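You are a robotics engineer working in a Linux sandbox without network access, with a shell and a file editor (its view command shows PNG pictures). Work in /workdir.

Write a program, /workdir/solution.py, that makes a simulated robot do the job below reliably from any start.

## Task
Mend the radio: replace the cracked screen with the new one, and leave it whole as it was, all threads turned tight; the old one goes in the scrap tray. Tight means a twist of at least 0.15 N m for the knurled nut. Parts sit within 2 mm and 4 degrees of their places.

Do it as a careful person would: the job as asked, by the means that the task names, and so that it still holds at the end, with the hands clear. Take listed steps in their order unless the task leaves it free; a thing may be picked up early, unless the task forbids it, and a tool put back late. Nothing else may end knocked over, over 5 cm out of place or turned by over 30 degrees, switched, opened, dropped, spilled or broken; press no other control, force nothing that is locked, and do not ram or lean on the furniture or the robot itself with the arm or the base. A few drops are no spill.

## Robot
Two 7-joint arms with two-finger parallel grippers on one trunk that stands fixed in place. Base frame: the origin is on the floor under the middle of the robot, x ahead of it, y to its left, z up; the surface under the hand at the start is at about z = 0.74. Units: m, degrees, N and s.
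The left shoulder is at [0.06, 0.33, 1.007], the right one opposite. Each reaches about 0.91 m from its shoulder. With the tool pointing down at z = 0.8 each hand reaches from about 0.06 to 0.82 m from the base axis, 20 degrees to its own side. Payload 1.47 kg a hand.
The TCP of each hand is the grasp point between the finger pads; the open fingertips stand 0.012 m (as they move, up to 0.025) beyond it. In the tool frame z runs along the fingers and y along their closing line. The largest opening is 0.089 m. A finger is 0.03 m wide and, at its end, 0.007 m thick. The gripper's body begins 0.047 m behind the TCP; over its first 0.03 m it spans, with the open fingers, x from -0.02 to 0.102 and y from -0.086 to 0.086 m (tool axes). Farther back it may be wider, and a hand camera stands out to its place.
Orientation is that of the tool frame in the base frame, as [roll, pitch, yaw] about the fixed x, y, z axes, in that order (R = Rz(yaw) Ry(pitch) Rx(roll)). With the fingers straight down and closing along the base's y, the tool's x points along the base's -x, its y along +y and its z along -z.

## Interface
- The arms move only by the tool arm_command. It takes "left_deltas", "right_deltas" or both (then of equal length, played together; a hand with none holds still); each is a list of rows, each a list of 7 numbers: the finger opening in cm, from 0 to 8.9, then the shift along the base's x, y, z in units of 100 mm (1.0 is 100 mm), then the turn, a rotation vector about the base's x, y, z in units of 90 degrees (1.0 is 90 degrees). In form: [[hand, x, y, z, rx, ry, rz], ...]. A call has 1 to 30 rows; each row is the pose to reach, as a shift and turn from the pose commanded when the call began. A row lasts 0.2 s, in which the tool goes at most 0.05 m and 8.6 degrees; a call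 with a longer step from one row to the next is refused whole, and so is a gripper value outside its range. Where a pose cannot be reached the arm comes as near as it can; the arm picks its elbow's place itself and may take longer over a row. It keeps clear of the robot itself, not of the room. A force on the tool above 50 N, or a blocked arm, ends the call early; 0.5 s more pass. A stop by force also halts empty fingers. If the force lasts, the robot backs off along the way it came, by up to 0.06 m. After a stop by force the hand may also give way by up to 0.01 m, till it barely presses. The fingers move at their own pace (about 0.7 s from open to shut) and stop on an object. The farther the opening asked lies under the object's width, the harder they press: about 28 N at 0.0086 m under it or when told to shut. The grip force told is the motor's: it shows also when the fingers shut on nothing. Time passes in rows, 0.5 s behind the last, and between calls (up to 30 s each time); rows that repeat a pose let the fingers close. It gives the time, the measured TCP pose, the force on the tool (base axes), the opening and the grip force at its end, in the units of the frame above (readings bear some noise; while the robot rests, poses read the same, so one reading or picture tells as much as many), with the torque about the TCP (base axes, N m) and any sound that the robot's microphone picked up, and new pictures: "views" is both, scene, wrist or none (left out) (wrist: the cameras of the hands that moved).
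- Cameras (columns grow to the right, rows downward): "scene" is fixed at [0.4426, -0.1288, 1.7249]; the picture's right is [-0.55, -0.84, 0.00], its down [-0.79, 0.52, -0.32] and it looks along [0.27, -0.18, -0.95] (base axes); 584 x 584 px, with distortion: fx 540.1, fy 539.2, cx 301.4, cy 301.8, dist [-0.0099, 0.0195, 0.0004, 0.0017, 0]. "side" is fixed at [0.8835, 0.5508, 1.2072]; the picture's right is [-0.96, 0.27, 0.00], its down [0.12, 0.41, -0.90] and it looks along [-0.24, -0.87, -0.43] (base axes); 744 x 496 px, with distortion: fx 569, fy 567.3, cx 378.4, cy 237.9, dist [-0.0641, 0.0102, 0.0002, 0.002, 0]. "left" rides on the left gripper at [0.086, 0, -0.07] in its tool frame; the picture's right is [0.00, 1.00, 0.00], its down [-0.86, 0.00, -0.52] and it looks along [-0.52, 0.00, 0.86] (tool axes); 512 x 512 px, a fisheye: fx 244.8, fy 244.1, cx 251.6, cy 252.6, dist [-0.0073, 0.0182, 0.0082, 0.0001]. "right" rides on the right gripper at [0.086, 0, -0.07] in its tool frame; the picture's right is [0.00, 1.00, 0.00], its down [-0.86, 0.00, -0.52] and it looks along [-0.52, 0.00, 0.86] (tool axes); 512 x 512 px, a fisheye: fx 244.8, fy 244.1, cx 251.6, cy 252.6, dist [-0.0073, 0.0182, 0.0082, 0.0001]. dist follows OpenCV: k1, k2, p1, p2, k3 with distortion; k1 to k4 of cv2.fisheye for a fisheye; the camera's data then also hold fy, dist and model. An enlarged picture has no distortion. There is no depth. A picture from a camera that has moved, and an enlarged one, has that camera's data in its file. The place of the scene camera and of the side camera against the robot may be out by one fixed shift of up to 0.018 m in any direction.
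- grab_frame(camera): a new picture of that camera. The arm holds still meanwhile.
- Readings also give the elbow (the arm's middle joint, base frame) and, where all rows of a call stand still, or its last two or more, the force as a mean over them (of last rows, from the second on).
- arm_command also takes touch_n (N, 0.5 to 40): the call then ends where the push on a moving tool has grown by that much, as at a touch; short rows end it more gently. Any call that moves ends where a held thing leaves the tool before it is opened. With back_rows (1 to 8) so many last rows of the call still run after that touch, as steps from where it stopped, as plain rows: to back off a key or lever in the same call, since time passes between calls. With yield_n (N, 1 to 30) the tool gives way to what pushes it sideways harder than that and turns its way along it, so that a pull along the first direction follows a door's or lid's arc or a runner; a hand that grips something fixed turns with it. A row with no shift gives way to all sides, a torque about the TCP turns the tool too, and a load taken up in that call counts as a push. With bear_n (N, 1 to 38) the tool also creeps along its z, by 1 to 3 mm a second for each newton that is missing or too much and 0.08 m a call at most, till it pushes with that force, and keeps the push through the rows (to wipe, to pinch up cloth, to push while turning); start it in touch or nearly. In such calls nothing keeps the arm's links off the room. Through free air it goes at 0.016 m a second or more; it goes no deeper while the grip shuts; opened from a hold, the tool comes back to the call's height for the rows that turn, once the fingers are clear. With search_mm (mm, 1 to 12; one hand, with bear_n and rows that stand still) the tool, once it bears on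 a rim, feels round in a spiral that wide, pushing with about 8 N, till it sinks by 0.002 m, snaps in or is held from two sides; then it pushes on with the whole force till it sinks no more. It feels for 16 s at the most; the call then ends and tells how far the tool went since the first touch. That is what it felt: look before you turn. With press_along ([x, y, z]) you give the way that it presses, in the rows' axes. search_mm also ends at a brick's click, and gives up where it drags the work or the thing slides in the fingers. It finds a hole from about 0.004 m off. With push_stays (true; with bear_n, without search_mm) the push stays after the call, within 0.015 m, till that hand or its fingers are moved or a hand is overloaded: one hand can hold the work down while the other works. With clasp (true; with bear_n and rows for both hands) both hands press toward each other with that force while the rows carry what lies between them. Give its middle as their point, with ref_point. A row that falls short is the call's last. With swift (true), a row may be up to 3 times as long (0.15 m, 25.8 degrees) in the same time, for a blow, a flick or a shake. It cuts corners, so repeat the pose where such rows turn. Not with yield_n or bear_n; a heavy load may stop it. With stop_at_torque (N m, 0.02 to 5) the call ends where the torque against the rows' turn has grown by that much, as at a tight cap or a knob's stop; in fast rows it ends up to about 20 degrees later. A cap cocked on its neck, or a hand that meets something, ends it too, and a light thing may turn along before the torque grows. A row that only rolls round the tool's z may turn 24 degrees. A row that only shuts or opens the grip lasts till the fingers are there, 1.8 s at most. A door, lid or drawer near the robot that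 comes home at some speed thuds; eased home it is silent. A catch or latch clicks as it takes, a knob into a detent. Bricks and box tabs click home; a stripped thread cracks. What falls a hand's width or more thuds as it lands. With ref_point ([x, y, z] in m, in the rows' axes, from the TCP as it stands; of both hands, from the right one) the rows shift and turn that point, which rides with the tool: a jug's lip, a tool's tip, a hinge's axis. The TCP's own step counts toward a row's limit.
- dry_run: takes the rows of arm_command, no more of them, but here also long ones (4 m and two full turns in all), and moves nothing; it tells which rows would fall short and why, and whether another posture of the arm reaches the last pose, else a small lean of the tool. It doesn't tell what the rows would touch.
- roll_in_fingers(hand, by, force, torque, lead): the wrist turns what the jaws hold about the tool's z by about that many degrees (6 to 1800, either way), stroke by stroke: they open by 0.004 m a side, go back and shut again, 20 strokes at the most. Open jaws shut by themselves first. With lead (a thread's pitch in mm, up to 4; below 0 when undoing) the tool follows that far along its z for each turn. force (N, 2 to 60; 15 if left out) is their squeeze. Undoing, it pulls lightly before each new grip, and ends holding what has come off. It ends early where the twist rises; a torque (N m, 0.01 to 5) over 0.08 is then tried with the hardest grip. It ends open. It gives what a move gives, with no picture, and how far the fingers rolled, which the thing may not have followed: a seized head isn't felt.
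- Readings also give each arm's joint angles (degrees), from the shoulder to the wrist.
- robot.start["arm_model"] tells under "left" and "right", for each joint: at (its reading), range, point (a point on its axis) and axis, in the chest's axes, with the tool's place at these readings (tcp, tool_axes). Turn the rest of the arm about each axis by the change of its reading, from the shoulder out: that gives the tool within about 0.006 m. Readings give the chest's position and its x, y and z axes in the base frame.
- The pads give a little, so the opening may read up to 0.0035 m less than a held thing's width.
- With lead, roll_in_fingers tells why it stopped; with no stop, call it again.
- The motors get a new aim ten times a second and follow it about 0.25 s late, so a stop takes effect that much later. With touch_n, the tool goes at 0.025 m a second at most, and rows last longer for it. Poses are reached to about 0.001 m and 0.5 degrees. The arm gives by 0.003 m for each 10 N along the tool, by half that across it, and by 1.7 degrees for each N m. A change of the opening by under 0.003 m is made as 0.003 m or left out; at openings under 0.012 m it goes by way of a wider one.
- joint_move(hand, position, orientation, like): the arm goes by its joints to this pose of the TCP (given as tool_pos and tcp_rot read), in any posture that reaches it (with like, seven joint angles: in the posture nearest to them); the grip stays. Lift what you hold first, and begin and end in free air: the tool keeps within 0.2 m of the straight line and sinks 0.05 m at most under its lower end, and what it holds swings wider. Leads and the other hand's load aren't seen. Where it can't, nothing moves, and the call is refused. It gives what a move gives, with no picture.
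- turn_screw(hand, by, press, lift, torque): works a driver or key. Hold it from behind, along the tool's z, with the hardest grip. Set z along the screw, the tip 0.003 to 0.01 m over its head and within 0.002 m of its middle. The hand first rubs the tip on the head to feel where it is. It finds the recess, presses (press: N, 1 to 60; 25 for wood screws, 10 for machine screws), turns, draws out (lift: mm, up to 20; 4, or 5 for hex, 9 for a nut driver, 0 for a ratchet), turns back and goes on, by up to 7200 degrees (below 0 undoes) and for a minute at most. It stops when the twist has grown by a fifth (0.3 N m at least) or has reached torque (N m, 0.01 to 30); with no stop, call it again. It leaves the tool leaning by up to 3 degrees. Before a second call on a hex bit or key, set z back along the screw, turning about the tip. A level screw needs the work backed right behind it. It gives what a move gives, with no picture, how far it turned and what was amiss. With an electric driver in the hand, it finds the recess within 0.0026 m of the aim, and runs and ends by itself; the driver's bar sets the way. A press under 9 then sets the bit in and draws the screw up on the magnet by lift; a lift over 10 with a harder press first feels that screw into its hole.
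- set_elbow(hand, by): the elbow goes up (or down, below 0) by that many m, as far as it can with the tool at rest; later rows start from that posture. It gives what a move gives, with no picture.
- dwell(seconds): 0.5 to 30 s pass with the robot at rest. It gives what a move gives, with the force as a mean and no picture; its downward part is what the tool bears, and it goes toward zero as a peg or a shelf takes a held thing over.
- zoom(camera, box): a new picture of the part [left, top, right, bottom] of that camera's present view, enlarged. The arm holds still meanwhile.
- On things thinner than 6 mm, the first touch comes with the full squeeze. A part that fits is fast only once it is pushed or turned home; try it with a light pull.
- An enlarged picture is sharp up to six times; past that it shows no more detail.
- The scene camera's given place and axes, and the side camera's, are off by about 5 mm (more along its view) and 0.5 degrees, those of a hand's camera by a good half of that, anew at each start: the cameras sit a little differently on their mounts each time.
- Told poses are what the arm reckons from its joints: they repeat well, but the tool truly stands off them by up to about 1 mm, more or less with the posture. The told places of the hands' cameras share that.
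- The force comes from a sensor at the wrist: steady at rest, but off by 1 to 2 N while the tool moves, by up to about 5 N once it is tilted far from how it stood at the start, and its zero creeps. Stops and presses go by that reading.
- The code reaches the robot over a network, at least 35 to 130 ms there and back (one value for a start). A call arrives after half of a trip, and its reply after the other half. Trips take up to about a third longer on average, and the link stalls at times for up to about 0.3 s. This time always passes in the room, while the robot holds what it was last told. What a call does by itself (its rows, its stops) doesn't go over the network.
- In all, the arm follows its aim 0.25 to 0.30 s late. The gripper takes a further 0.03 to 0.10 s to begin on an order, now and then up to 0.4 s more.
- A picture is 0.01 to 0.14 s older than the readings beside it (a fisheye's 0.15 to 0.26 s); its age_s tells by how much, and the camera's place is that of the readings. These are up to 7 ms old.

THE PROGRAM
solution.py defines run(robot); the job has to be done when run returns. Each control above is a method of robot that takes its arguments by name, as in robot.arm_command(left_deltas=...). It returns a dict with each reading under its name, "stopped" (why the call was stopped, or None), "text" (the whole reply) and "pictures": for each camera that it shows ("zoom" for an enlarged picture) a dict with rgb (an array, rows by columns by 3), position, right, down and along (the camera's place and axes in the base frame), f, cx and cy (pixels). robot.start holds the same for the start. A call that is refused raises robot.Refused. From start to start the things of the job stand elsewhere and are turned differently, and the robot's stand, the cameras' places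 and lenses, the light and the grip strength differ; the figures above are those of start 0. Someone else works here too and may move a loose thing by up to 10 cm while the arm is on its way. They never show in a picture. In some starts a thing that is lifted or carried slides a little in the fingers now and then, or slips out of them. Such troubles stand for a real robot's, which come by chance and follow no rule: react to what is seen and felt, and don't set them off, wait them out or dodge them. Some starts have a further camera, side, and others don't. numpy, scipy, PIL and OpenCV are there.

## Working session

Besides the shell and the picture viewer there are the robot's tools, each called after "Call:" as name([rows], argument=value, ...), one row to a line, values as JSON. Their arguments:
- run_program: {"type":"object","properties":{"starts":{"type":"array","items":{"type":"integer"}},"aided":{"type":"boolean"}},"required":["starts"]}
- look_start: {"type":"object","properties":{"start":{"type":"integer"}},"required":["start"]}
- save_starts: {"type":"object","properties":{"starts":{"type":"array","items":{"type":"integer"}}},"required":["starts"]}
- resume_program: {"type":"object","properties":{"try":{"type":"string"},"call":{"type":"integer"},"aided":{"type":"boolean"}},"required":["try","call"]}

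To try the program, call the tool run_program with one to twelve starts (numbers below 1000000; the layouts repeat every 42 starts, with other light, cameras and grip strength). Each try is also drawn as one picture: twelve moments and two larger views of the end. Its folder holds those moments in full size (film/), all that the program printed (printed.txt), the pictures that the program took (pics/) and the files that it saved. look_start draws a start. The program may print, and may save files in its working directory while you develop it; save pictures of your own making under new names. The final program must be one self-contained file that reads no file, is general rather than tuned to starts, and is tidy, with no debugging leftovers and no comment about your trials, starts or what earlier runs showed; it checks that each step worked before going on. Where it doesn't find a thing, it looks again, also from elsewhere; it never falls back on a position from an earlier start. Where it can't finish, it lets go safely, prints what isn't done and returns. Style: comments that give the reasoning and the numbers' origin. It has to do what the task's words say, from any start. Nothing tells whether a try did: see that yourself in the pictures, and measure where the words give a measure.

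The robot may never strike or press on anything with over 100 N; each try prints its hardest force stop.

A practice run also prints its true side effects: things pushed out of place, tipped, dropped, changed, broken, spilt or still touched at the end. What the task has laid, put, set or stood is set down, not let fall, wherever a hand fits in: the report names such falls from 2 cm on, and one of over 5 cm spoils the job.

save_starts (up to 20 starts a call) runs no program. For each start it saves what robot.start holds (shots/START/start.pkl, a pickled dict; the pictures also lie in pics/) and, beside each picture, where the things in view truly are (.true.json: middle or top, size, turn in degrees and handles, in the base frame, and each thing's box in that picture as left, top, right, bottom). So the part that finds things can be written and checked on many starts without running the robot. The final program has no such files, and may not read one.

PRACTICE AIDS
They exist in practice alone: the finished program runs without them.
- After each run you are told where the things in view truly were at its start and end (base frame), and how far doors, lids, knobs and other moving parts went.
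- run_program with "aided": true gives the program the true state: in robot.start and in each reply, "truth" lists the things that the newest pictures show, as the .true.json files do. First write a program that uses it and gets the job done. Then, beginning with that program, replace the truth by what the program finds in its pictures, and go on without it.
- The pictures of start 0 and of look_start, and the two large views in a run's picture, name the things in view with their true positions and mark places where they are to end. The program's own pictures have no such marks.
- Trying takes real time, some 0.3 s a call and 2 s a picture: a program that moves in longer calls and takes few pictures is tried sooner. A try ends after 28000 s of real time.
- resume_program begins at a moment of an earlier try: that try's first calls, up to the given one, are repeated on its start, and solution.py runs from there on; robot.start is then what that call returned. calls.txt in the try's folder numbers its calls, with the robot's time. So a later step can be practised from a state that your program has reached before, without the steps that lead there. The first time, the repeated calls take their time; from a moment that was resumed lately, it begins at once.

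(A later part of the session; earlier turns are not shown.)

Call:
run_program(starts=[160,161,162,163,164,165,166,167,168,169,170,171], aided=true)

```text
start 160: the program ran to its end; ended at 899 s after 518 calls; force stops 0; side effects: none; picture: runs/045_start160/film.png
truly, at the start (base frame, m): radio body middle [0.626, -0.257, 0.773], turned -54.0 degrees; new screen middle [0.506, -0.077, 0.749], turned 116.0 degrees; screen frame middle [0.573, -0.296, 0.775], turned -54.0 degrees; face plate middle [0.61, -0.269, 0.783], turned -54.0 degrees; knurled nut middle [0.532, -0.247, 0.789], turned -54.0 degrees; knurled nut middle [0.607, -0.35, 0.789], turned -54.0 degrees; cracked screen middle [0.573, -0.296, 0.77], turned -54.0 degrees; scrap top [0.633, 0.201, 0.744], turned -67.0 degrees; scrap tray middle [0.633, 0.201, 0.752], turned -67.0 degrees
truly, at the end (base frame, m): radio body middle [0.625, -0.259, 0.773], turned -55.0 degrees; new screen middle [0.571, -0.297, 0.77], turned 125.0 degrees; screen frame middle [0.572, -0.297, 0.775], turned -55.0 degrees; face plate middle [0.609, -0.271, 0.783], turned -55.0 degrees; knurled nut middle [0.531, -0.247, 0.789], turned 0.0 degrees; knurled nut middle [0.605, -0.352, 0.789], turned -5.0 degrees; cracked screen middle [0.632, 0.201, 0.753], turned -13.0 degrees; scrap top [0.633, 0.201, 0.744], turned -67.0 degrees
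DROP right nut carrying #144 (655.1 -440.2 815.7 | 0.1 -0.1 -1.9)
unscrew the right nut: the right nut slipped out of the fingers
DROP cracked screen lifting #197 (571.5 -295.3 802.6 | -0.0 0.1 -54.5)
put the cracked screen in the scrap tray: the cracked screen slipped out of the fingers
DROP cracked screen lifting #211 (577.2 -301.8 779.4 | 0.0 0.0 -53.1)
put the cracked screen in the scrap tray: the cracked screen slipped out of the fingers
DROP cracked screen lifting #247 (622.7 -69.5 777.8 | 0.0 0.0 -54.8)
put the cracked screen in the scrap tray: the cracked screen slipped out of the fingers
the radio is mended
END clock 899.2 calls 518

start 161: the program ran to its end; ended at 1033 s after 634 calls; force stops 0; side effects: none; picture: runs/045_start161/film.png
truly, at the start (base frame, m): radio body middle [0.57, -0.267, 0.773], turned -57.0 degrees; new screen middle [0.693, -0.087, 0.749], turned 7.0 degrees; screen frame middle [0.515, -0.303, 0.775], turned -57.0 degrees; face plate middle [0.553, -0.278, 0.783], turned -57.0 degrees; knurled nut middle [0.477, -0.251, 0.789], turned -57.0 degrees; knurled nut middle [0.547, -0.359, 0.789], turned -57.0 degrees; cracked screen middle [0.515, -0.303, 0.77], turned -57.0 degrees; scrap top [0.516, 0.07, 0.744], turned -95.0 degrees; scrap tray middle [0.516, 0.07, 0.752], turned -95.0 degrees
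truly, at the end (base frame, m): radio body middle [0.569, -0.269, 0.773], turned -56.0 degrees; new screen middle [0.514, -0.305, 0.77], turned -56.0 degrees; screen frame middle [0.514, -0.305, 0.775], turned -56.0 degrees; face plate middle [0.553, -0.28, 0.783], turned -56.0 degrees; knurled nut middle [0.475, -0.255, 0.789], turned 1.0 degrees; knurled nut middle [0.546, -0.361, 0.789], turned -2.0 degrees; cracked screen middle [0.515, 0.071, 0.753], turned 41.0 degrees; scrap top [0.516, 0.07, 0.744], turned -95.0 degrees
DROP right nut lifting #142 (546.3 -358.3 816.0 | 0.0 -0.1 144.9)
unscrew the right nut: the right nut slipped out of the fingers
DROP cracked screen lifting #216 (514.0 -302.6 804.0 | -0.0 -0.1 -56.9)
put the cracked screen in the scrap tray: the cracked screen slipped out of the fingers
DROP cracked screen lifting #242 (511.6 -301.2 793.9 | -0.0 -0.1 -56.8)
put the cracked screen in the scrap tray: the cracked screen slipped out of the fingers
DROP cracked screen lifting #254 (515.2 -305.6 798.7 | 0.0 0.0 -57.2)
put the cracked screen in the scrap tray: the cracked screen slipped out of the fingers
fit the new screen: the new screen does not go into its seat
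screw the right nut on tight: the fingers did not shut on the right nut
the radio is mended
END clock 1032.9 calls 634

start 162: the program ran to its end; ended at 958 s after 563 calls; force stops 0; side effects: none; picture: runs/045_start162/film.png
truly, at the start (base frame, m): radio body middle [0.594, -0.105, 0.773], turned -150.0 degrees; new screen middle [0.656, 0.083, 0.749], turned 174.0 degrees; screen frame middle [0.561, -0.048, 0.775], turned -150.0 degrees; face plate middle [0.584, -0.088, 0.783], turned -150.0 degrees; knurled nut middle [0.614, -0.012, 0.789], turned -150.0 degrees; knurled nut middle [0.504, -0.077, 0.789], turned -150.0 degrees; cracked screen middle [0.561, -0.048, 0.77], turned -150.0 degrees; scrap top [0.579, 0.302, 0.744], turned -74.0 degrees; scrap tray middle [0.579, 0.302, 0.752], turned -74.0 degrees
truly, at the end (base frame, m): radio body middle [0.589, -0.102, 0.773], turned -151.0 degrees; new screen middle [0.557, -0.045, 0.77], turned -151.0 degrees; screen frame middle [0.557, -0.046, 0.775], turned -151.0 degrees; face plate middle [0.58, -0.085, 0.783], turned -151.0 degrees; knurled nut middle [0.611, -0.011, 0.789], turned -104.0 degrees; knurled nut middle [0.499, -0.072, 0.789], turned -7.0 degrees; cracked screen middle [0.579, 0.301, 0.753], turned 177.0 degrees; scrap top [0.579, 0.302, 0.744], turned -74.0 degrees; scrap tray middle [0.579, 0.302, 0.752], turned -74.0 degrees
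DROP right nut lifting #139 (503.3 -76.8 815.7 | 0.0 0.0 163.5)
unscrew the right nut: the right nut slipped out of the fingers
put the cracked screen in the scrap tray: the fingers did not shut on the cracked screen
DROP cracked screen carrying #250 (461.0 212.3 817.5 | 0.2 0.3 161.0)
put the cracked screen in the scrap tray: the cracked screen slipped out of the fingers
DROP new screen lifting #310 (420.6 -199.7 757.1 | 0.0 0.0 -159.9)
fit the new screen: the new screen slipped out of the fingers
DROP new screen lifting #328 (420.7 -199.1 779.1 | 0.1 -0.0 -159.9)
fit the new screen: the new screen slipped out of the fingers
the radio is mended
END clock 957.7 calls 563

start 163: the program ran to its end; ended at 906 s after 540 calls; force stops 0; side effects: none; picture: runs/045_start163/film.png
truly, at the start (base frame, m): radio body middle [0.551, -0.236, 0.773], turned -92.0 degrees; new screen middle [0.608, -0.101, 0.749], turned 37.0 degrees; screen frame middle [0.486, -0.234, 0.775], turned -92.0 degrees; face plate middle [0.532, -0.235, 0.783], turned -92.0 degrees; knurled nut middle [0.484, -0.17, 0.789], turned -92.0 degrees; knurled nut middle [0.479, -0.297, 0.789], turned -92.0 degrees; cracked screen middle [0.486, -0.234, 0.77], turned -92.0 degrees; scrap top [0.866, 0.038, 0.744], turned -94.0 degrees
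truly, at the end (base frame, m): radio body middle [0.55, -0.237, 0.773], turned -91.0 degrees; new screen middle [0.484, -0.235, 0.77], turned 88.0 degrees; screen frame middle [0.484, -0.235, 0.775], turned -91.0 degrees; face plate middle [0.53, -0.236, 0.783], turned -91.0 degrees; knurled nut middle [0.482, -0.171, 0.789], turned -38.0 degrees; knurled nut middle [0.479, -0.299, 0.789], turned -46.0 degrees; cracked screen middle [0.865, 0.038, 0.753], turned 158.0 degrees; scrap top [0.866, 0.038, 0.744], turned -94.0 degrees
DROP left nut lifting #82 (483.9 -170.0 816.1 | 0.0 0.1 145.2)
unscrew the left nut: the left nut slipped out of the fingers
DROP right nut lifting #161 (478.8 -297.0 815.4 | -0.2 -0.1 147.1)
unscrew the right nut: the right nut slipped out of the fingers
DROP face plate carrying #201 (567.7 -294.7 816.2 | 0.1 0.1 -91.9)
take out the face plate: the face plate slipped out of the fingers
DROP face plate carrying #218 (605.5 -349.7 816.9 | -14.9 3.5 -100.3)
take out the face plate: the face plate slipped out of the fingers
fit the screen frame: the fingers did not shut on the screen frame
the radio is mended
END clock 905.5 calls 540

start 164: the program ran to its end; ended at 796 s after 498 calls; force stops 0; side effects: none; picture: runs/045_start164/film.png
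truly, at the start (base frame, m): radio body middle [0.661, -0.196, 0.773], turned -115.0 degrees; new screen middle [0.688, 0.038, 0.749], turned 73.0 degrees; screen frame middle [0.601, -0.168, 0.775], turned -115.0 degrees; face plate middle [0.643, -0.188, 0.783], turned -115.0 degrees; knurled nut middle [0.625, -0.108, 0.789], turned -115.0 degrees; knurled nut middle [0.57, -0.224, 0.789], turned -115.0 degrees; cracked screen middle [0.601, -0.168, 0.77], turned -115.0 degrees; scrap top [0.52, 0.041, 0.744], turned -81.0 degrees; scrap tray middle [0.52, 0.041, 0.752], turned -81.0 degrees
truly, at the end (base frame, m): radio body middle [0.657, -0.193, 0.773], turned -116.0 degrees; new screen middle [0.599, -0.164, 0.77], turned 64.0 degrees; screen frame middle [0.599, -0.164, 0.775], turned -116.0 degrees; face plate middle [0.639, -0.185, 0.783], turned -116.0 degrees; knurled nut middle [0.622, -0.105, 0.789], turned -39.0 degrees; knurled nut middle [0.567, -0.22, 0.789], turned -59.0 degrees; cracked screen middle [0.519, 0.041, 0.753], turned -141.0 degrees; scrap top [0.52, 0.041, 0.744], turned -81.0 degrees
DROP face plate lifting #155 (641.0 -188.1 789.1 | 0.0 0.0 -114.8)
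take out the face plate: the face plate slipped out of the fingers
DROP face plate lifting #167 (642.3 -186.8 795.6 | 0.0 0.0 -114.5)
take out the face plate: the face plate slipped out of the fingers
DROP face plate lifting #179 (640.9 -188.0 782.6 | 0.0 0.0 -114.7)
take out the face plate: the face plate slipped out of the fingers
take out the face plate: the face plate slipped out of the fingers
DROP screen frame lifting #210 (599.9 -167.9 801.1 | 0.0 0.0 -115.1)
take out the screen frame: the screen frame slipped out of the fingers
the radio is mended
END clock 795.5 calls 498

start 165: the program ran to its end; ended at 904 s after 548 calls; force stops 0; side effects: none; picture: runs/045_start165/film.png
truly, at the start (base frame, m): radio body middle [0.553, -0.28, 0.773], turned -110.0 degrees; new screen middle [0.546, -0.032, 0.749], turned -164.0 degrees; screen frame middle [0.491, -0.258, 0.775], turned -110.0 degrees; face plate middle [0.535, -0.273, 0.783], turned -110.0 degrees; knurled nut middle [0.51, -0.196, 0.789], turned -110.0 degrees; knurled nut middle [0.466, -0.316, 0.789], turned -110.0 degrees; cracked screen middle [0.491, -0.258, 0.77], turned -110.0 degrees; scrap top [0.707, -0.084, 0.744], turned -163.0 degrees
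truly, at the end (base frame, m): radio body middle [0.553, -0.28, 0.773], turned -110.0 degrees; new screen middle [0.492, -0.257, 0.77], turned -110.0 degrees; screen frame middle [0.493, -0.256, 0.775], turned -111.0 degrees; face plate middle [0.535, -0.273, 0.783], turned -111.0 degrees; knurled nut middle [0.51, -0.195, 0.789], turned -116.0 degrees; knurled nut middle [0.466, -0.315, 0.789], turned -77.0 degrees; cracked screen middle [0.706, -0.084, 0.753], turned -159.0 degrees; scrap top [0.707, -0.084, 0.744], turned -163.0 degrees
DROP left nut carrying #86 (495.2 -173.4 815.3 | -0.1 0.0 10.5)
unscrew the left nut: the left nut slipped out of the fingers
DROP left nut lifting #99 (495.9 -173.7 816.4 | 0.0 0.0 10.5)
unscrew the left nut: the left nut slipped out of the fingers
DROP left nut lifting #135 (408.9 64.2 777.1 | 0.0 0.0 48.6)
unscrew the left nut: the left nut slipped out of the fingers
DROP left nut lifting #154 (409.2 64.2 769.1 | 0.1 -0.1 48.5)
unscrew the left nut: the left nut slipped out of the fingers
fit the screen frame: the fingers did not shut on the screen frame
the radio is mended
END clock 904.4 calls 548

start 166: the program ran to its end; ended at 1007 s after 598 calls; force stops 0; side effects: none; picture: runs/045_start166/film.png
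truly, at the start (base frame, m): radio body middle [0.54, -0.24, 0.773], turned -87.0 degrees; new screen middle [0.503, 0.08, 0.749], turned 103.0 degrees; screen frame middle [0.475, -0.243, 0.775], turned -87.0 degrees; face plate middle [0.52, -0.241, 0.783], turned -87.0 degrees; knurled nut middle [0.467, -0.18, 0.789], turned -87.0 degrees; knurled nut middle [0.474, -0.308, 0.789], turned -87.0 degrees; cracked screen middle [0.475, -0.243, 0.77], turned -87.0 degrees; scrap top [0.722, -0.144, 0.744], turned 89.0 degrees
truly, at the end (base frame, m): radio body middle [0.539, -0.24, 0.773], turned -86.0 degrees; new screen middle [0.474, -0.245, 0.77], turned 94.0 degrees; screen frame middle [0.475, -0.244, 0.775], turned -86.0 degrees; face plate middle [0.52, -0.241, 0.783], turned -86.0 degrees; knurled nut middle [0.465, -0.181, 0.789], turned -57.0 degrees; knurled nut middle [0.474, -0.309, 0.789], turned -22.0 degrees; cracked screen middle [0.722, -0.144, 0.753], turned -164.0 degrees; scrap top [0.722, -0.144, 0.744], turned 89.0 degrees
DROP new screen carrying #220 (489.2 -75.5 815.2 | 0.0 0.0 103.5)
fit the new screen: the new screen slipped out of the fingers
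DROP screen frame carrying #317 (474.6 -90.6 815.7 | 0.1 -0.0 -86.4)
fit the screen frame: the screen frame slipped out of the fingers
DROP face plate carrying #358 (418.2 -295.9 815.9 | -0.1 0.0 -86.6)
fit the face plate: the face plate slipped out of the fingers
DROP face plate carrying #394 (413.4 -323.2 816.3 | 0.0 0.0 -84.7)
fit the face plate: the face plate slipped out of the fingers
the radio is mended
END clock 1006.6 calls 598

start 167: the program ran to its end; ended at 849 s after 520 calls; force stops 0; side effects: none; picture: runs/045_start167/film.png
truly, at the start (base frame, m): radio body middle [0.637, -0.16, 0.773], turned -73.0 degrees; new screen middle [0.447, -0.174, 0.749], turned 116.0 degrees; screen frame middle [0.574, -0.18, 0.775], turned -73.0 degrees; face plate middle [0.618, -0.166, 0.783], turned -73.0 degrees; knurled nut middle [0.552, -0.12, 0.789], turned -73.0 degrees; knurled nut middle [0.589, -0.242, 0.789], turned -73.0 degrees; cracked screen middle [0.574, -0.18, 0.77], turned -73.0 degrees; scrap top [0.503, 0.167, 0.744], turned -57.0 degrees; scrap tray middle [0.503, 0.167, 0.752], turned -57.0 degrees
truly, at the end (base frame, m): radio body middle [0.636, -0.162, 0.773], turned -75.0 degrees; new screen middle [0.573, -0.179, 0.77], turned -75.0 degrees; screen frame middle [0.574, -0.178, 0.775], turned -75.0 degrees; face plate middle [0.618, -0.167, 0.783], turned -75.0 degrees; knurled nut middle [0.552, -0.119, 0.789], turned -13.0 degrees; knurled nut middle [0.586, -0.242, 0.789], turned -18.0 degrees; cracked screen middle [0.503, 0.166, 0.753], turned 48.0 degrees; scrap top [0.503, 0.167, 0.744], turned -57.0 degrees; scrap tray middle [0.503, 0.167, 0.752], turned -57.0 degrees
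take out the screen frame: the screen frame slipped out of the fingers
DROP new screen lifting #217 (447.6 -175.0 762.6 | -0.1 0.0 115.5)
fit the new screen: the new screen slipped out of the fingers
DROP new screen carrying #237 (515.7 -178.2 814.7 | 0.1 -0.1 115.1)
fit the new screen: the new screen slipped out of the fingers
DROP new screen lifting #254 (516.7 -177.5 778.7 | 0.0 0.0 115.0)
fit the new screen: the new screen slipped out of the fingers
DROP new screen lifting #272 (516.5 -177.5 782.3 | -0.1 0.0 115.3)
fit the new screen: the new screen slipped out of the fingers
the radio is mended
END clock 849.3 calls 520

start 168: the program ran to its end; ended at 822 s after 495 calls; force stops 0; side effects: none; picture: runs/045_start168/film.png
truly, at the start (base frame, m): radio body middle [0.633, -0.318, 0.773], turned -63.0 degrees; new screen middle [0.694, -0.12, 0.749], turned -157.0 degrees; screen frame middle [0.574, -0.348, 0.775], turned -63.0 degrees; face plate middle [0.615, -0.327, 0.783], turned -63.0 degrees; knurled nut middle [0.541, -0.293, 0.789], turned -63.0 degrees; knurled nut middle [0.6, -0.407, 0.789], turned -63.0 degrees; cracked screen middle [0.574, -0.348, 0.77], turned -63.0 degrees; scrap top [0.789, 0.009, 0.744], turned -90.0 degrees
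truly, at the end (base frame, m): radio body middle [0.632, -0.317, 0.773], turned -64.0 degrees; new screen middle [0.573, -0.346, 0.77], turned 116.0 degrees; screen frame middle [0.573, -0.346, 0.775], turned -64.0 degrees; face plate middle [0.613, -0.325, 0.783], turned -64.0 degrees; knurled nut middle [0.541, -0.29, 0.789], turned 2.0 degrees; knurled nut middle [0.597, -0.405, 0.789], turned -1.0 degrees; cracked screen middle [0.79, 0.009, 0.753], turned -24.0 degrees; scrap top [0.789, 0.009, 0.744], turned -90.0 degrees
DROP left nut carrying #86 (457.9 -439.7 815.8 | 0.0 0.0 -3.7)
unscrew the left nut: the left nut slipped out of the fingers
DROP screen frame lifting #178 (574.2 -348.4 806.2 | 0.0 0.0 -62.7)
take out the screen frame: the screen frame slipped out of the fingers
DROP screen frame carrying #280 (657.7 -479.8 817.0 | 0.0 0.0 -62.8)
fit the screen frame: the screen frame slipped out of the fingers
the radio is mended
END clock 821.5 calls 495

start 169: the program ran to its end; ended at 769 s after 485 calls; force stops 0; side effects: none; picture: runs/045_start169/film.png
truly, at the start (base frame, m): radio body middle [0.54, -0.367, 0.773], turned -54.0 degrees; new screen middle [0.466, -0.015, 0.749], turned -12.0 degrees; screen frame middle [0.487, -0.406, 0.775], turned -54.0 degrees; face plate middle [0.524, -0.379, 0.783], turned -54.0 degrees; knurled nut middle [0.446, -0.357, 0.789], turned -54.0 degrees; knurled nut middle [0.522, -0.46, 0.789], turned -54.0 degrees; cracked screen middle [0.487, -0.406, 0.77], turned -54.0 degrees; scrap top [0.637, -0.13, 0.744], turned 110.0 degrees; scrap tray middle [0.637, -0.13, 0.752], turned 110.0 degrees
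truly, at the end (base frame, m): radio body middle [0.54, -0.367, 0.773], turned -54.0 degrees; new screen middle [0.487, -0.406, 0.77], turned -54.0 degrees; screen frame middle [0.487, -0.406, 0.775], turned -53.0 degrees; face plate middle [0.524, -0.379, 0.783], turned -54.0 degrees; knurled nut middle [0.445, -0.357, 0.789], turned -15.0 degrees; knurled nut middle [0.521, -0.46, 0.789], turned -12.0 degrees; cracked screen middle [0.635, -0.129, 0.753], turned 20.0 degrees; scrap top [0.637, -0.13, 0.744], turned 110.0 degrees
DROP left nut lifting #81 (446.6 -356.6 815.7 | -0.1 -0.1 140.5)
unscrew the left nut: the left nut slipped out of the fingers
DROP screen frame lifting #194 (486.4 -406.8 781.3 | 0.0 0.0 -53.6)
take out the screen frame: the screen frame slipped out of the fingers
DROP face plate lifting #296 (345.8 -194.0 754.3 | 0.1 -0.0 -53.7)
fit the face plate: the face plate slipped out of the fingers
the radio is mended
END clock 768.8 calls 485

start 170: the program ran to its end; ended at 720 s after 445 calls; force stops 0; side effects: none; picture: runs/045_start170/film.png
truly, at the start (base frame, m): radio body middle [0.469, -0.371, 0.773], turned -117.0 degrees; new screen middle [0.563, -0.141, 0.749], turned -129.0 degrees; screen frame middle [0.411, -0.341, 0.775], turned -117.0 degrees; face plate middle [0.452, -0.362, 0.783], turned -117.0 degrees; knurled nut middle [0.436, -0.282, 0.789], turned -117.0 degrees; knurled nut middle [0.378, -0.396, 0.789], turned -117.0 degrees; cracked screen middle [0.411, -0.341, 0.77], turned -117.0 degrees; scrap top [0.714, -0.029, 0.744], turned -57.0 degrees; scrap tray middle [0.714, -0.029, 0.752], turned -57.0 degrees
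truly, at the end (base frame, m): radio body middle [0.469, -0.37, 0.773], turned -117.0 degrees; new screen middle [0.412, -0.34, 0.77], turned -117.0 degrees; screen frame middle [0.412, -0.339, 0.775], turned -117.0 degrees; face plate middle [0.453, -0.361, 0.783], turned -117.0 degrees; knurled nut middle [0.437, -0.281, 0.789], turned -53.0 degrees; knurled nut middle [0.378, -0.395, 0.789], turned -82.0 degrees; cracked screen middle [0.713, -0.03, 0.753], turned -156.0 degrees; scrap top [0.714, -0.029, 0.744], turned -57.0 degrees
the radio is mended
END clock 720.3 calls 445

start 171: the program ran to its end; ended at 960 s after 574 calls; force stops 0; side effects: none; picture: runs/045_start171/film.png
truly, at the start (base frame, m): radio body middle [0.774, -0.238, 0.773], turned -65.0 degrees; new screen middle [0.48, -0.112, 0.749], turned 43.0 degrees; screen frame middle [0.715, -0.267, 0.775], turned -65.0 degrees; face plate middle [0.756, -0.247, 0.783], turned -65.0 degrees; knurled nut middle [0.684, -0.21, 0.789], turned -65.0 degrees; knurled nut middle [0.738, -0.326, 0.789], turned -65.0 degrees; cracked screen middle [0.715, -0.267, 0.77], turned -65.0 degrees; scrap top [0.811, 0.064, 0.744], turned -134.0 degrees; scrap tray middle [0.811, 0.064, 0.752], turned -134.0 degrees
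truly, at the end (base frame, m): radio body middle [0.773, -0.239, 0.773], turned -65.0 degrees; new screen middle [0.714, -0.266, 0.77], turned 115.0 degrees; screen frame middle [0.715, -0.267, 0.775], turned -65.0 degrees; face plate middle [0.756, -0.247, 0.783], turned -65.0 degrees; knurled nut middle [0.683, -0.21, 0.789], turned -172.0 degrees; knurled nut middle [0.737, -0.326, 0.789], turned -12.0 degrees; cracked screen middle [0.812, 0.064, 0.753], turned -20.0 degrees; scrap top [0.811, 0.064, 0.744], turned -134.0 degrees
DROP left nut carrying #87 (681.4 -206.7 816.2 | 0.1 -0.2 13.5)
unscrew the left nut: the left nut slipped out of the fingers
DROP left nut lifting #102 (668.1 -176.6 783.2 | 0.0 0.0 13.5)
unscrew the left nut: the left nut slipped out of the fingers
DROP left nut lifting #118 (667.4 -177.8 750.6 | 0.0 0.0 13.5)
unscrew the left nut: the left nut slipped out of the fingers
DROP left nut carrying #135 (581.8 -100.9 815.4 | -0.1 -0.1 13.4)
unscrew the left nut: the left nut slipped out of the fingers
fit the screen frame: the fingers did not shut on the screen frame
the radio is mended
END clock 960.4 calls 574
```

```bash
cd /workdir && for s in 163 165 171; do echo == $s; grep -n -B7 -A7 "did not shut" runs/045_start$s/log.txt | cut -c1-230; done
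```

```text
== 163
465-  [ 549.5 #327] recog FRAME try_level<sight (510.3 -34.2 740.8 | 0.0 0.0 -91.9) d (-0.8 0.3 0.8 | 0.0 0.0 -0.1) q 1.00 pic 327
466-    [ 552.2 #328] r move 10 [ 6.2  33.76 22.85  0.15  0.04 -0.06 54.89]  -> [510.  -34.1 843.7] [-179.9, -0.1, 88.2] F [-0.3, -0.4, 0.0] Mz 0.01 w 0.062 g 0.1 j 17 22 17 -49 | 
467-  [ 552.2 #329] fit FRAME confirm<pick (510.3 -34.6 739.2 | 0.0 0.0 -91.9) d (0.4 0.1 -1.6 | 0.0 0.0 -0.0) q 0.98 pic 329
468-    [ 553.8 #330] r move 4 [ 6.2   0.14 -0.06  0.09 -0.03 -0.03 -0.03]  -> [510.1 -34.1 843.7] [-179.9, -0.1, 88.2] F [-0.1, -0.2, 0.0] Mz 0.0 w 0.062 g 0.1 j 17 22 17 -49 | 
469-    [ 557.6 #331] r move 16 [  6.2    0.07  -0.03 -76.91  -0.03  -0.03  -0.03] {'touch_n': 5} -> [510.2 -35.  767.2] [-179.9, -0.1, 88.2] F [-0.1, -0.2, 0.0] Mz 0.02 w 0.062 g 0.0 j 18 30 15 -46 | 
470-    [ 558.9 #332] r set_fingers 1 [0. 0. 0. 0. 0. 0. 0.]  -> [510.3 -33.9 767. ] [-179.9, -0.1, 88.2] F [-0.2, -0.1, 0.0] Mz 0.01 w 0.0 g 21.7 j 18 30 15 -46 | 
471-    [ 560.3 #333] r set_fingers 1 [6.2 0.  0.  0.  0.  0.  0. ]  -> [510.3 -33.9 766.9] [-179.9, -0.1, 88.2] F [-0.1, -0.1, -0.2] Mz 0.01 w 0.0623 g 0.1 j 18 30 15 -46 | 
472:fit the screen frame: the fingers did not shut on the screen frame
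473-    [ 562.1 #334] r move 6 [ 6.2  0.   0.  77.   0.   0.   0. ]  -> [510.7 -33.8 844.1] [-179.9, -0.1, 88.2] F [-0.3, -0.5, 0.0] Mz 0.01 w 0.0623 g 0.1 j 17 22 17 -49 | 
474-    [ 565.3 #335] r move 13 [   6.2     5.25 -203.13   62.     -0.     -0.    -76.62]  -> [ 516.5 -237.1  906.4] [179.9, -0.1, 11.4] F [-0.2, -0.4, -0.2] Mz 0.01 w 0.0623 g 0.1 j 7 3 3 0 | 
475-  [ 565.3 #336] recog BODY try_level<sight (530.9 -234.2 739.9 | 0.0 0.0 -91.9) d (-0.1 0.6 -0.1 | 0.0 0.0 -0.0) q 0.91 pic 336
476-    [ 567.8 #337] r move 8 [  6.2  -38.95 181.1  -62.12   0.02   0.04  21.83]  -> [476.6 -56.  843.6] [-179.8, 0.1, 33.5] F [-0.4, -0.1, 0.1] Mz 0.01 w 0.0623 g 0.0 j 19 15 13 3 | 
477-  [ 567.8 #338] recog FRAME try_level<sight (558.7 -72.1 740.0 | 0.0 0.0 -86.1) d (36.3 49.5 0.0 | 0.0 0.0 5.8) q 0.02 pic 338
478-    [ 570.1 #339] r move 7 [  6.2   33.53  21.91 126.12  -0.03  -0.06  -0.06]  -> [509.8 -34.  970.2] [179.8, 0.0, 33.0] F [-0.2, -0.2, 0.1] Mz 0.01 w 0.0623 g 0.0 j 20 13 14 3 | 
479-  [ 570.1 #340] cand FRAME 0.74(601 -54 740) 0.19(628 -83 740) 0.18(582 -105 740) 0.17(619 -6 740)
== 165
440-  [ 562.1 #339] recog FRAME try_level<sight (365.0 -169.2 740.0 | 0.0 0.0 -110.0) d (-0.7 -0.3 0.0 | 0.0 0.0 0.3) q 1.00 pic 339
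441-    [ 564.6 #340] r move 9 [ 6.2  35.4  19.56 -0.03 -0.07  0.06 42.4 ]  -> [ 364.9 -169.1  843.8] [180.0, 0.1, 70.1] F [0.3, 0.1, 0.0] Mz -0.01 w 0.062 g 0.2 j 19 -12 8 -44 | 
442-  [ 564.6 #341] fit FRAME confirm<pick (365.0 -169.5 739.0 | 0.0 0.0 -109.9) d (0.2 0.2 -1.1 | 0.0 0.0 0.0) q 0.96 pic 341
443-    [ 566.1 #342] r move 4 [ 6.2   0.3   0.17  0.06  0.03 -0.01  0.01]  -> [ 364.9 -169.1  843.9] [180.0, 0.1, 70.1] F [0.3, -0.2, 0.0] Mz -0.01 w 0.062 g 0.0 j 19 -12 8 -44 | 
444-    [ 569.9 #343] r move 16 [  6.2    0.1    0.02 -76.97   0.03  -0.01  -0.01] {'touch_n': 5} -> [ 365.6 -168.5  766.6] [180.0, 0.1, 70.0] F [0.3, -0.2, -0.3] Mz -0.01 w 0.062 g 0.0 j 19 2 8 -41 | 
445-    [ 571.1 #344] r set_fingers 1 [0. 0. 0. 0. 0. 0. 0.]  -> [ 365.5 -168.5  766.6] [180.0, 0.1, 70.1] F [0.6, -0.3, -0.2] Mz -0.01 w 0.0 g 21.4 j 19 2 8 -41 | 
446-    [ 572.3 #345] r set_fingers 1 [6.2 0.  0.  0.  0.  0.  0. ]  -> [ 365.5 -168.5  766.6] [180.0, 0.1, 70.1] F [0.8, -0.2, -0.6] Mz -0.01 w 0.0624 g 0.1 j 19 2 8 -41 | 
447:fit the screen frame: the fingers did not shut on the screen frame
448-    [ 574.1 #346] r move 6 [ 6.2  0.   0.  77.   0.   0.   0. ]  -> [ 364.8 -168.9  844.3] [180.0, 0.1, 70.0] F [0.6, 0.1, -0.4] Mz -0.01 w 0.0624 g 0.1 j 19 -12 8 -44 | 
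449-    [ 576.9 #347] r move 11 [   6.2   154.28 -105.5    62.      0.      0.    -63.17]  -> [ 519.3 -274.5  905.4] [180.0, 0.2, 6.9] F [0.3, -0.1, 0.2] Mz 0.0 w 0.0624 g 0.1 j 6 2 0 0 | 
450-  [ 576.9 #348] recog BODY try_level<sight (534.3 -272.7 739.7 | 0.0 0.0 -110.1) d (0.0 -0.1 -0.3 | 0.0 0.0 -0.0) q 0.89 pic 348
451-    [ 579.5 #349] r move 9 [   6.2  -189.6    86.83  -61.82    0.02   -0.06   20.92]  -> [ 330.1 -187.8  844.1] [-180.0, -0.1, 27.7] F [0.2, -0.1, 0.0] Mz -0.01 w 0.0624 g 0.0 j 18 -20 10 -4 | 
452-  [ 579.5 #350] recog FRAME try_level<sight (402.1 -238.1 742.6 | 0.0 0.0 -114.6) d (52.4 58.2 2.6 | 0.0 0.0 -4.7) q 0.97 pic 350
453-    [ 581.4 #351] r move 5 [  6.2   33.52 -60.79   0.6   -0.01   0.03 -12.74]  -> [ 363.8 -248.5  844.7] [180.0, 0.0, 15.1] F [0.1, 0.1, -0.3] Mz -0.01 w 0.0624 g 0.2 j 10 -18 5 -2 | 
454-  [ 581.4 #352] recog FRAME try_level<sight (401.2 -238.7 739.7 | 0.0 0.0 -114.7) d (0.9 -0.6 -0.3 | 0.0 0.0 -0.1) q 1.00 pic 352
== 171
431-  [ 609.2 #359] recog FRAME try_level<sight (566.0 -189.7 740.8 | 0.0 0.0 -64.6) d (0.2 1.0 0.8 | 0.0 0.0 0.0) q 1.00 pic 359
432-    [ 612.8 #360] r move 14 [  6.2   39.62  11.01   0.09  -0.     0.   -80.05]  -> [ 565.7 -190.   844.5] [-179.9, 0.2, -64.5] F [0.6, -0.5, 0.1] Mz 0.0 w 0.062 g 0.0 j 16 18 -1 79 | 
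433-  [ 612.8 #361] fit FRAME confirm<pick (565.9 -190.1 741.3 | 0.0 0.0 -64.6) d (0.3 -0.2 0.5 | 0.0 0.0 0.0) q 0.80 pic 361
434-    [ 614.3 #362] r move 4 [ 6.2  -0.2   0.3  -0.15 -0.07  0.   -0.02]  -> [ 565.7 -190.   844.5] [-179.9, 0.2, -64.5] F [0.4, -0.4, 0.3] Mz 0.0 w 0.062 g 0.1 j 16 18 -1 79 | 
435-    [ 618.1 #363] r move 16 [  6.2   -0.01   0.15 -77.15  -0.07   0.    -0.02] {'touch_n': 5} -> [ 565.9 -189.5  766.8] [180.0, 0.2, -64.5] F [0.4, -0.6, 0.4] Mz 0.0 w 0.062 g 0.1 j 16 27 -1 79 | 
436-    [ 619.3 #364] r set_fingers 1 [0. 0. 0. 0. 0. 0. 0.]  -> [ 566.1 -189.1  766.8] [179.8, 0.0, -64.5] F [0.4, -0.3, 0.3] Mz 0.0 w 0.0 g 22.4 j 17 27 -1 79 | 
437-    [ 620.7 #365] r set_fingers 1 [6.2 0.  0.  0.  0.  0.  0. ]  -> [ 565.7 -189.6  766.6] [179.8, 0.0, -64.5] F [0.4, -0.4, 0.3] Mz 0.0 w 0.0624 g 0.0 j 17 27 -1 79 | 
438:fit the screen frame: the fingers did not shut on the screen frame
439-    [ 622.5 #366] r move 6 [ 6.2  0.   0.  77.   0.   0.   0. ]  -> [ 565.1 -189.8  844.5] [179.8, -0.1, -64.5] F [0.4, -0.4, 0.1] Mz 0.0 w 0.0624 g 0.1 j 17 19 -1 79 | 
440-    [ 625.5 #367] r move 12 [  6.2  175.16 -58.69  62.    -0.    -0.    71.43]  -> [ 740.3 -248.3  905.7] [179.7, 0.0, 6.9] F [0.4, -0.4, 0.6] Mz 0.0 w 0.0624 g 0.1 j 3 50 7 2 | 
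441-  [ 625.5 #368] recog BODY try_level<sight (755.8 -246.1 739.7 | 0.0 0.0 -64.7) d (-0.3 0.2 -0.3 | 0.0 0.0 -0.0) q 0.89 pic 368
442-    [ 628.2 #369] r move 9 [   6.2  -213.54   48.01  -61.91    0.09    0.02    8.66]  -> [ 527.  -200.2  843.5] [-179.9, 0.0, 15.6] F [0.4, -0.3, 0.7] Mz 0.01 w 0.0624 g 0.1 j 3 12 12 2 | 
443-  [ 628.2 #370] recog FRAME try_level<sight (513.9 -165.5 740.0 | 0.0 0.0 -85.8) d (-44.0 -36.5 0.0 | 0.0 0.0 -21.2) q 0.07 pic 370
444-    [ 630.4 #371] r move 7 [  6.2   38.58  10.7  126.15  -0.03  -0.01  -0.02]  -> [ 565.8 -189.7  970. ] [-179.9, -0.1, 15.6] F [0.3, -0.4, 0.3] Mz -0.01 w 0.0624 g 0.1 j 3 10 12 1 | 
445-  [ 630.4 #372] cand FRAME 0.59(481 -175 740) 0.18(442 -197 740) 0.16(471 -130 740) 0.16(502 -214 740)
```

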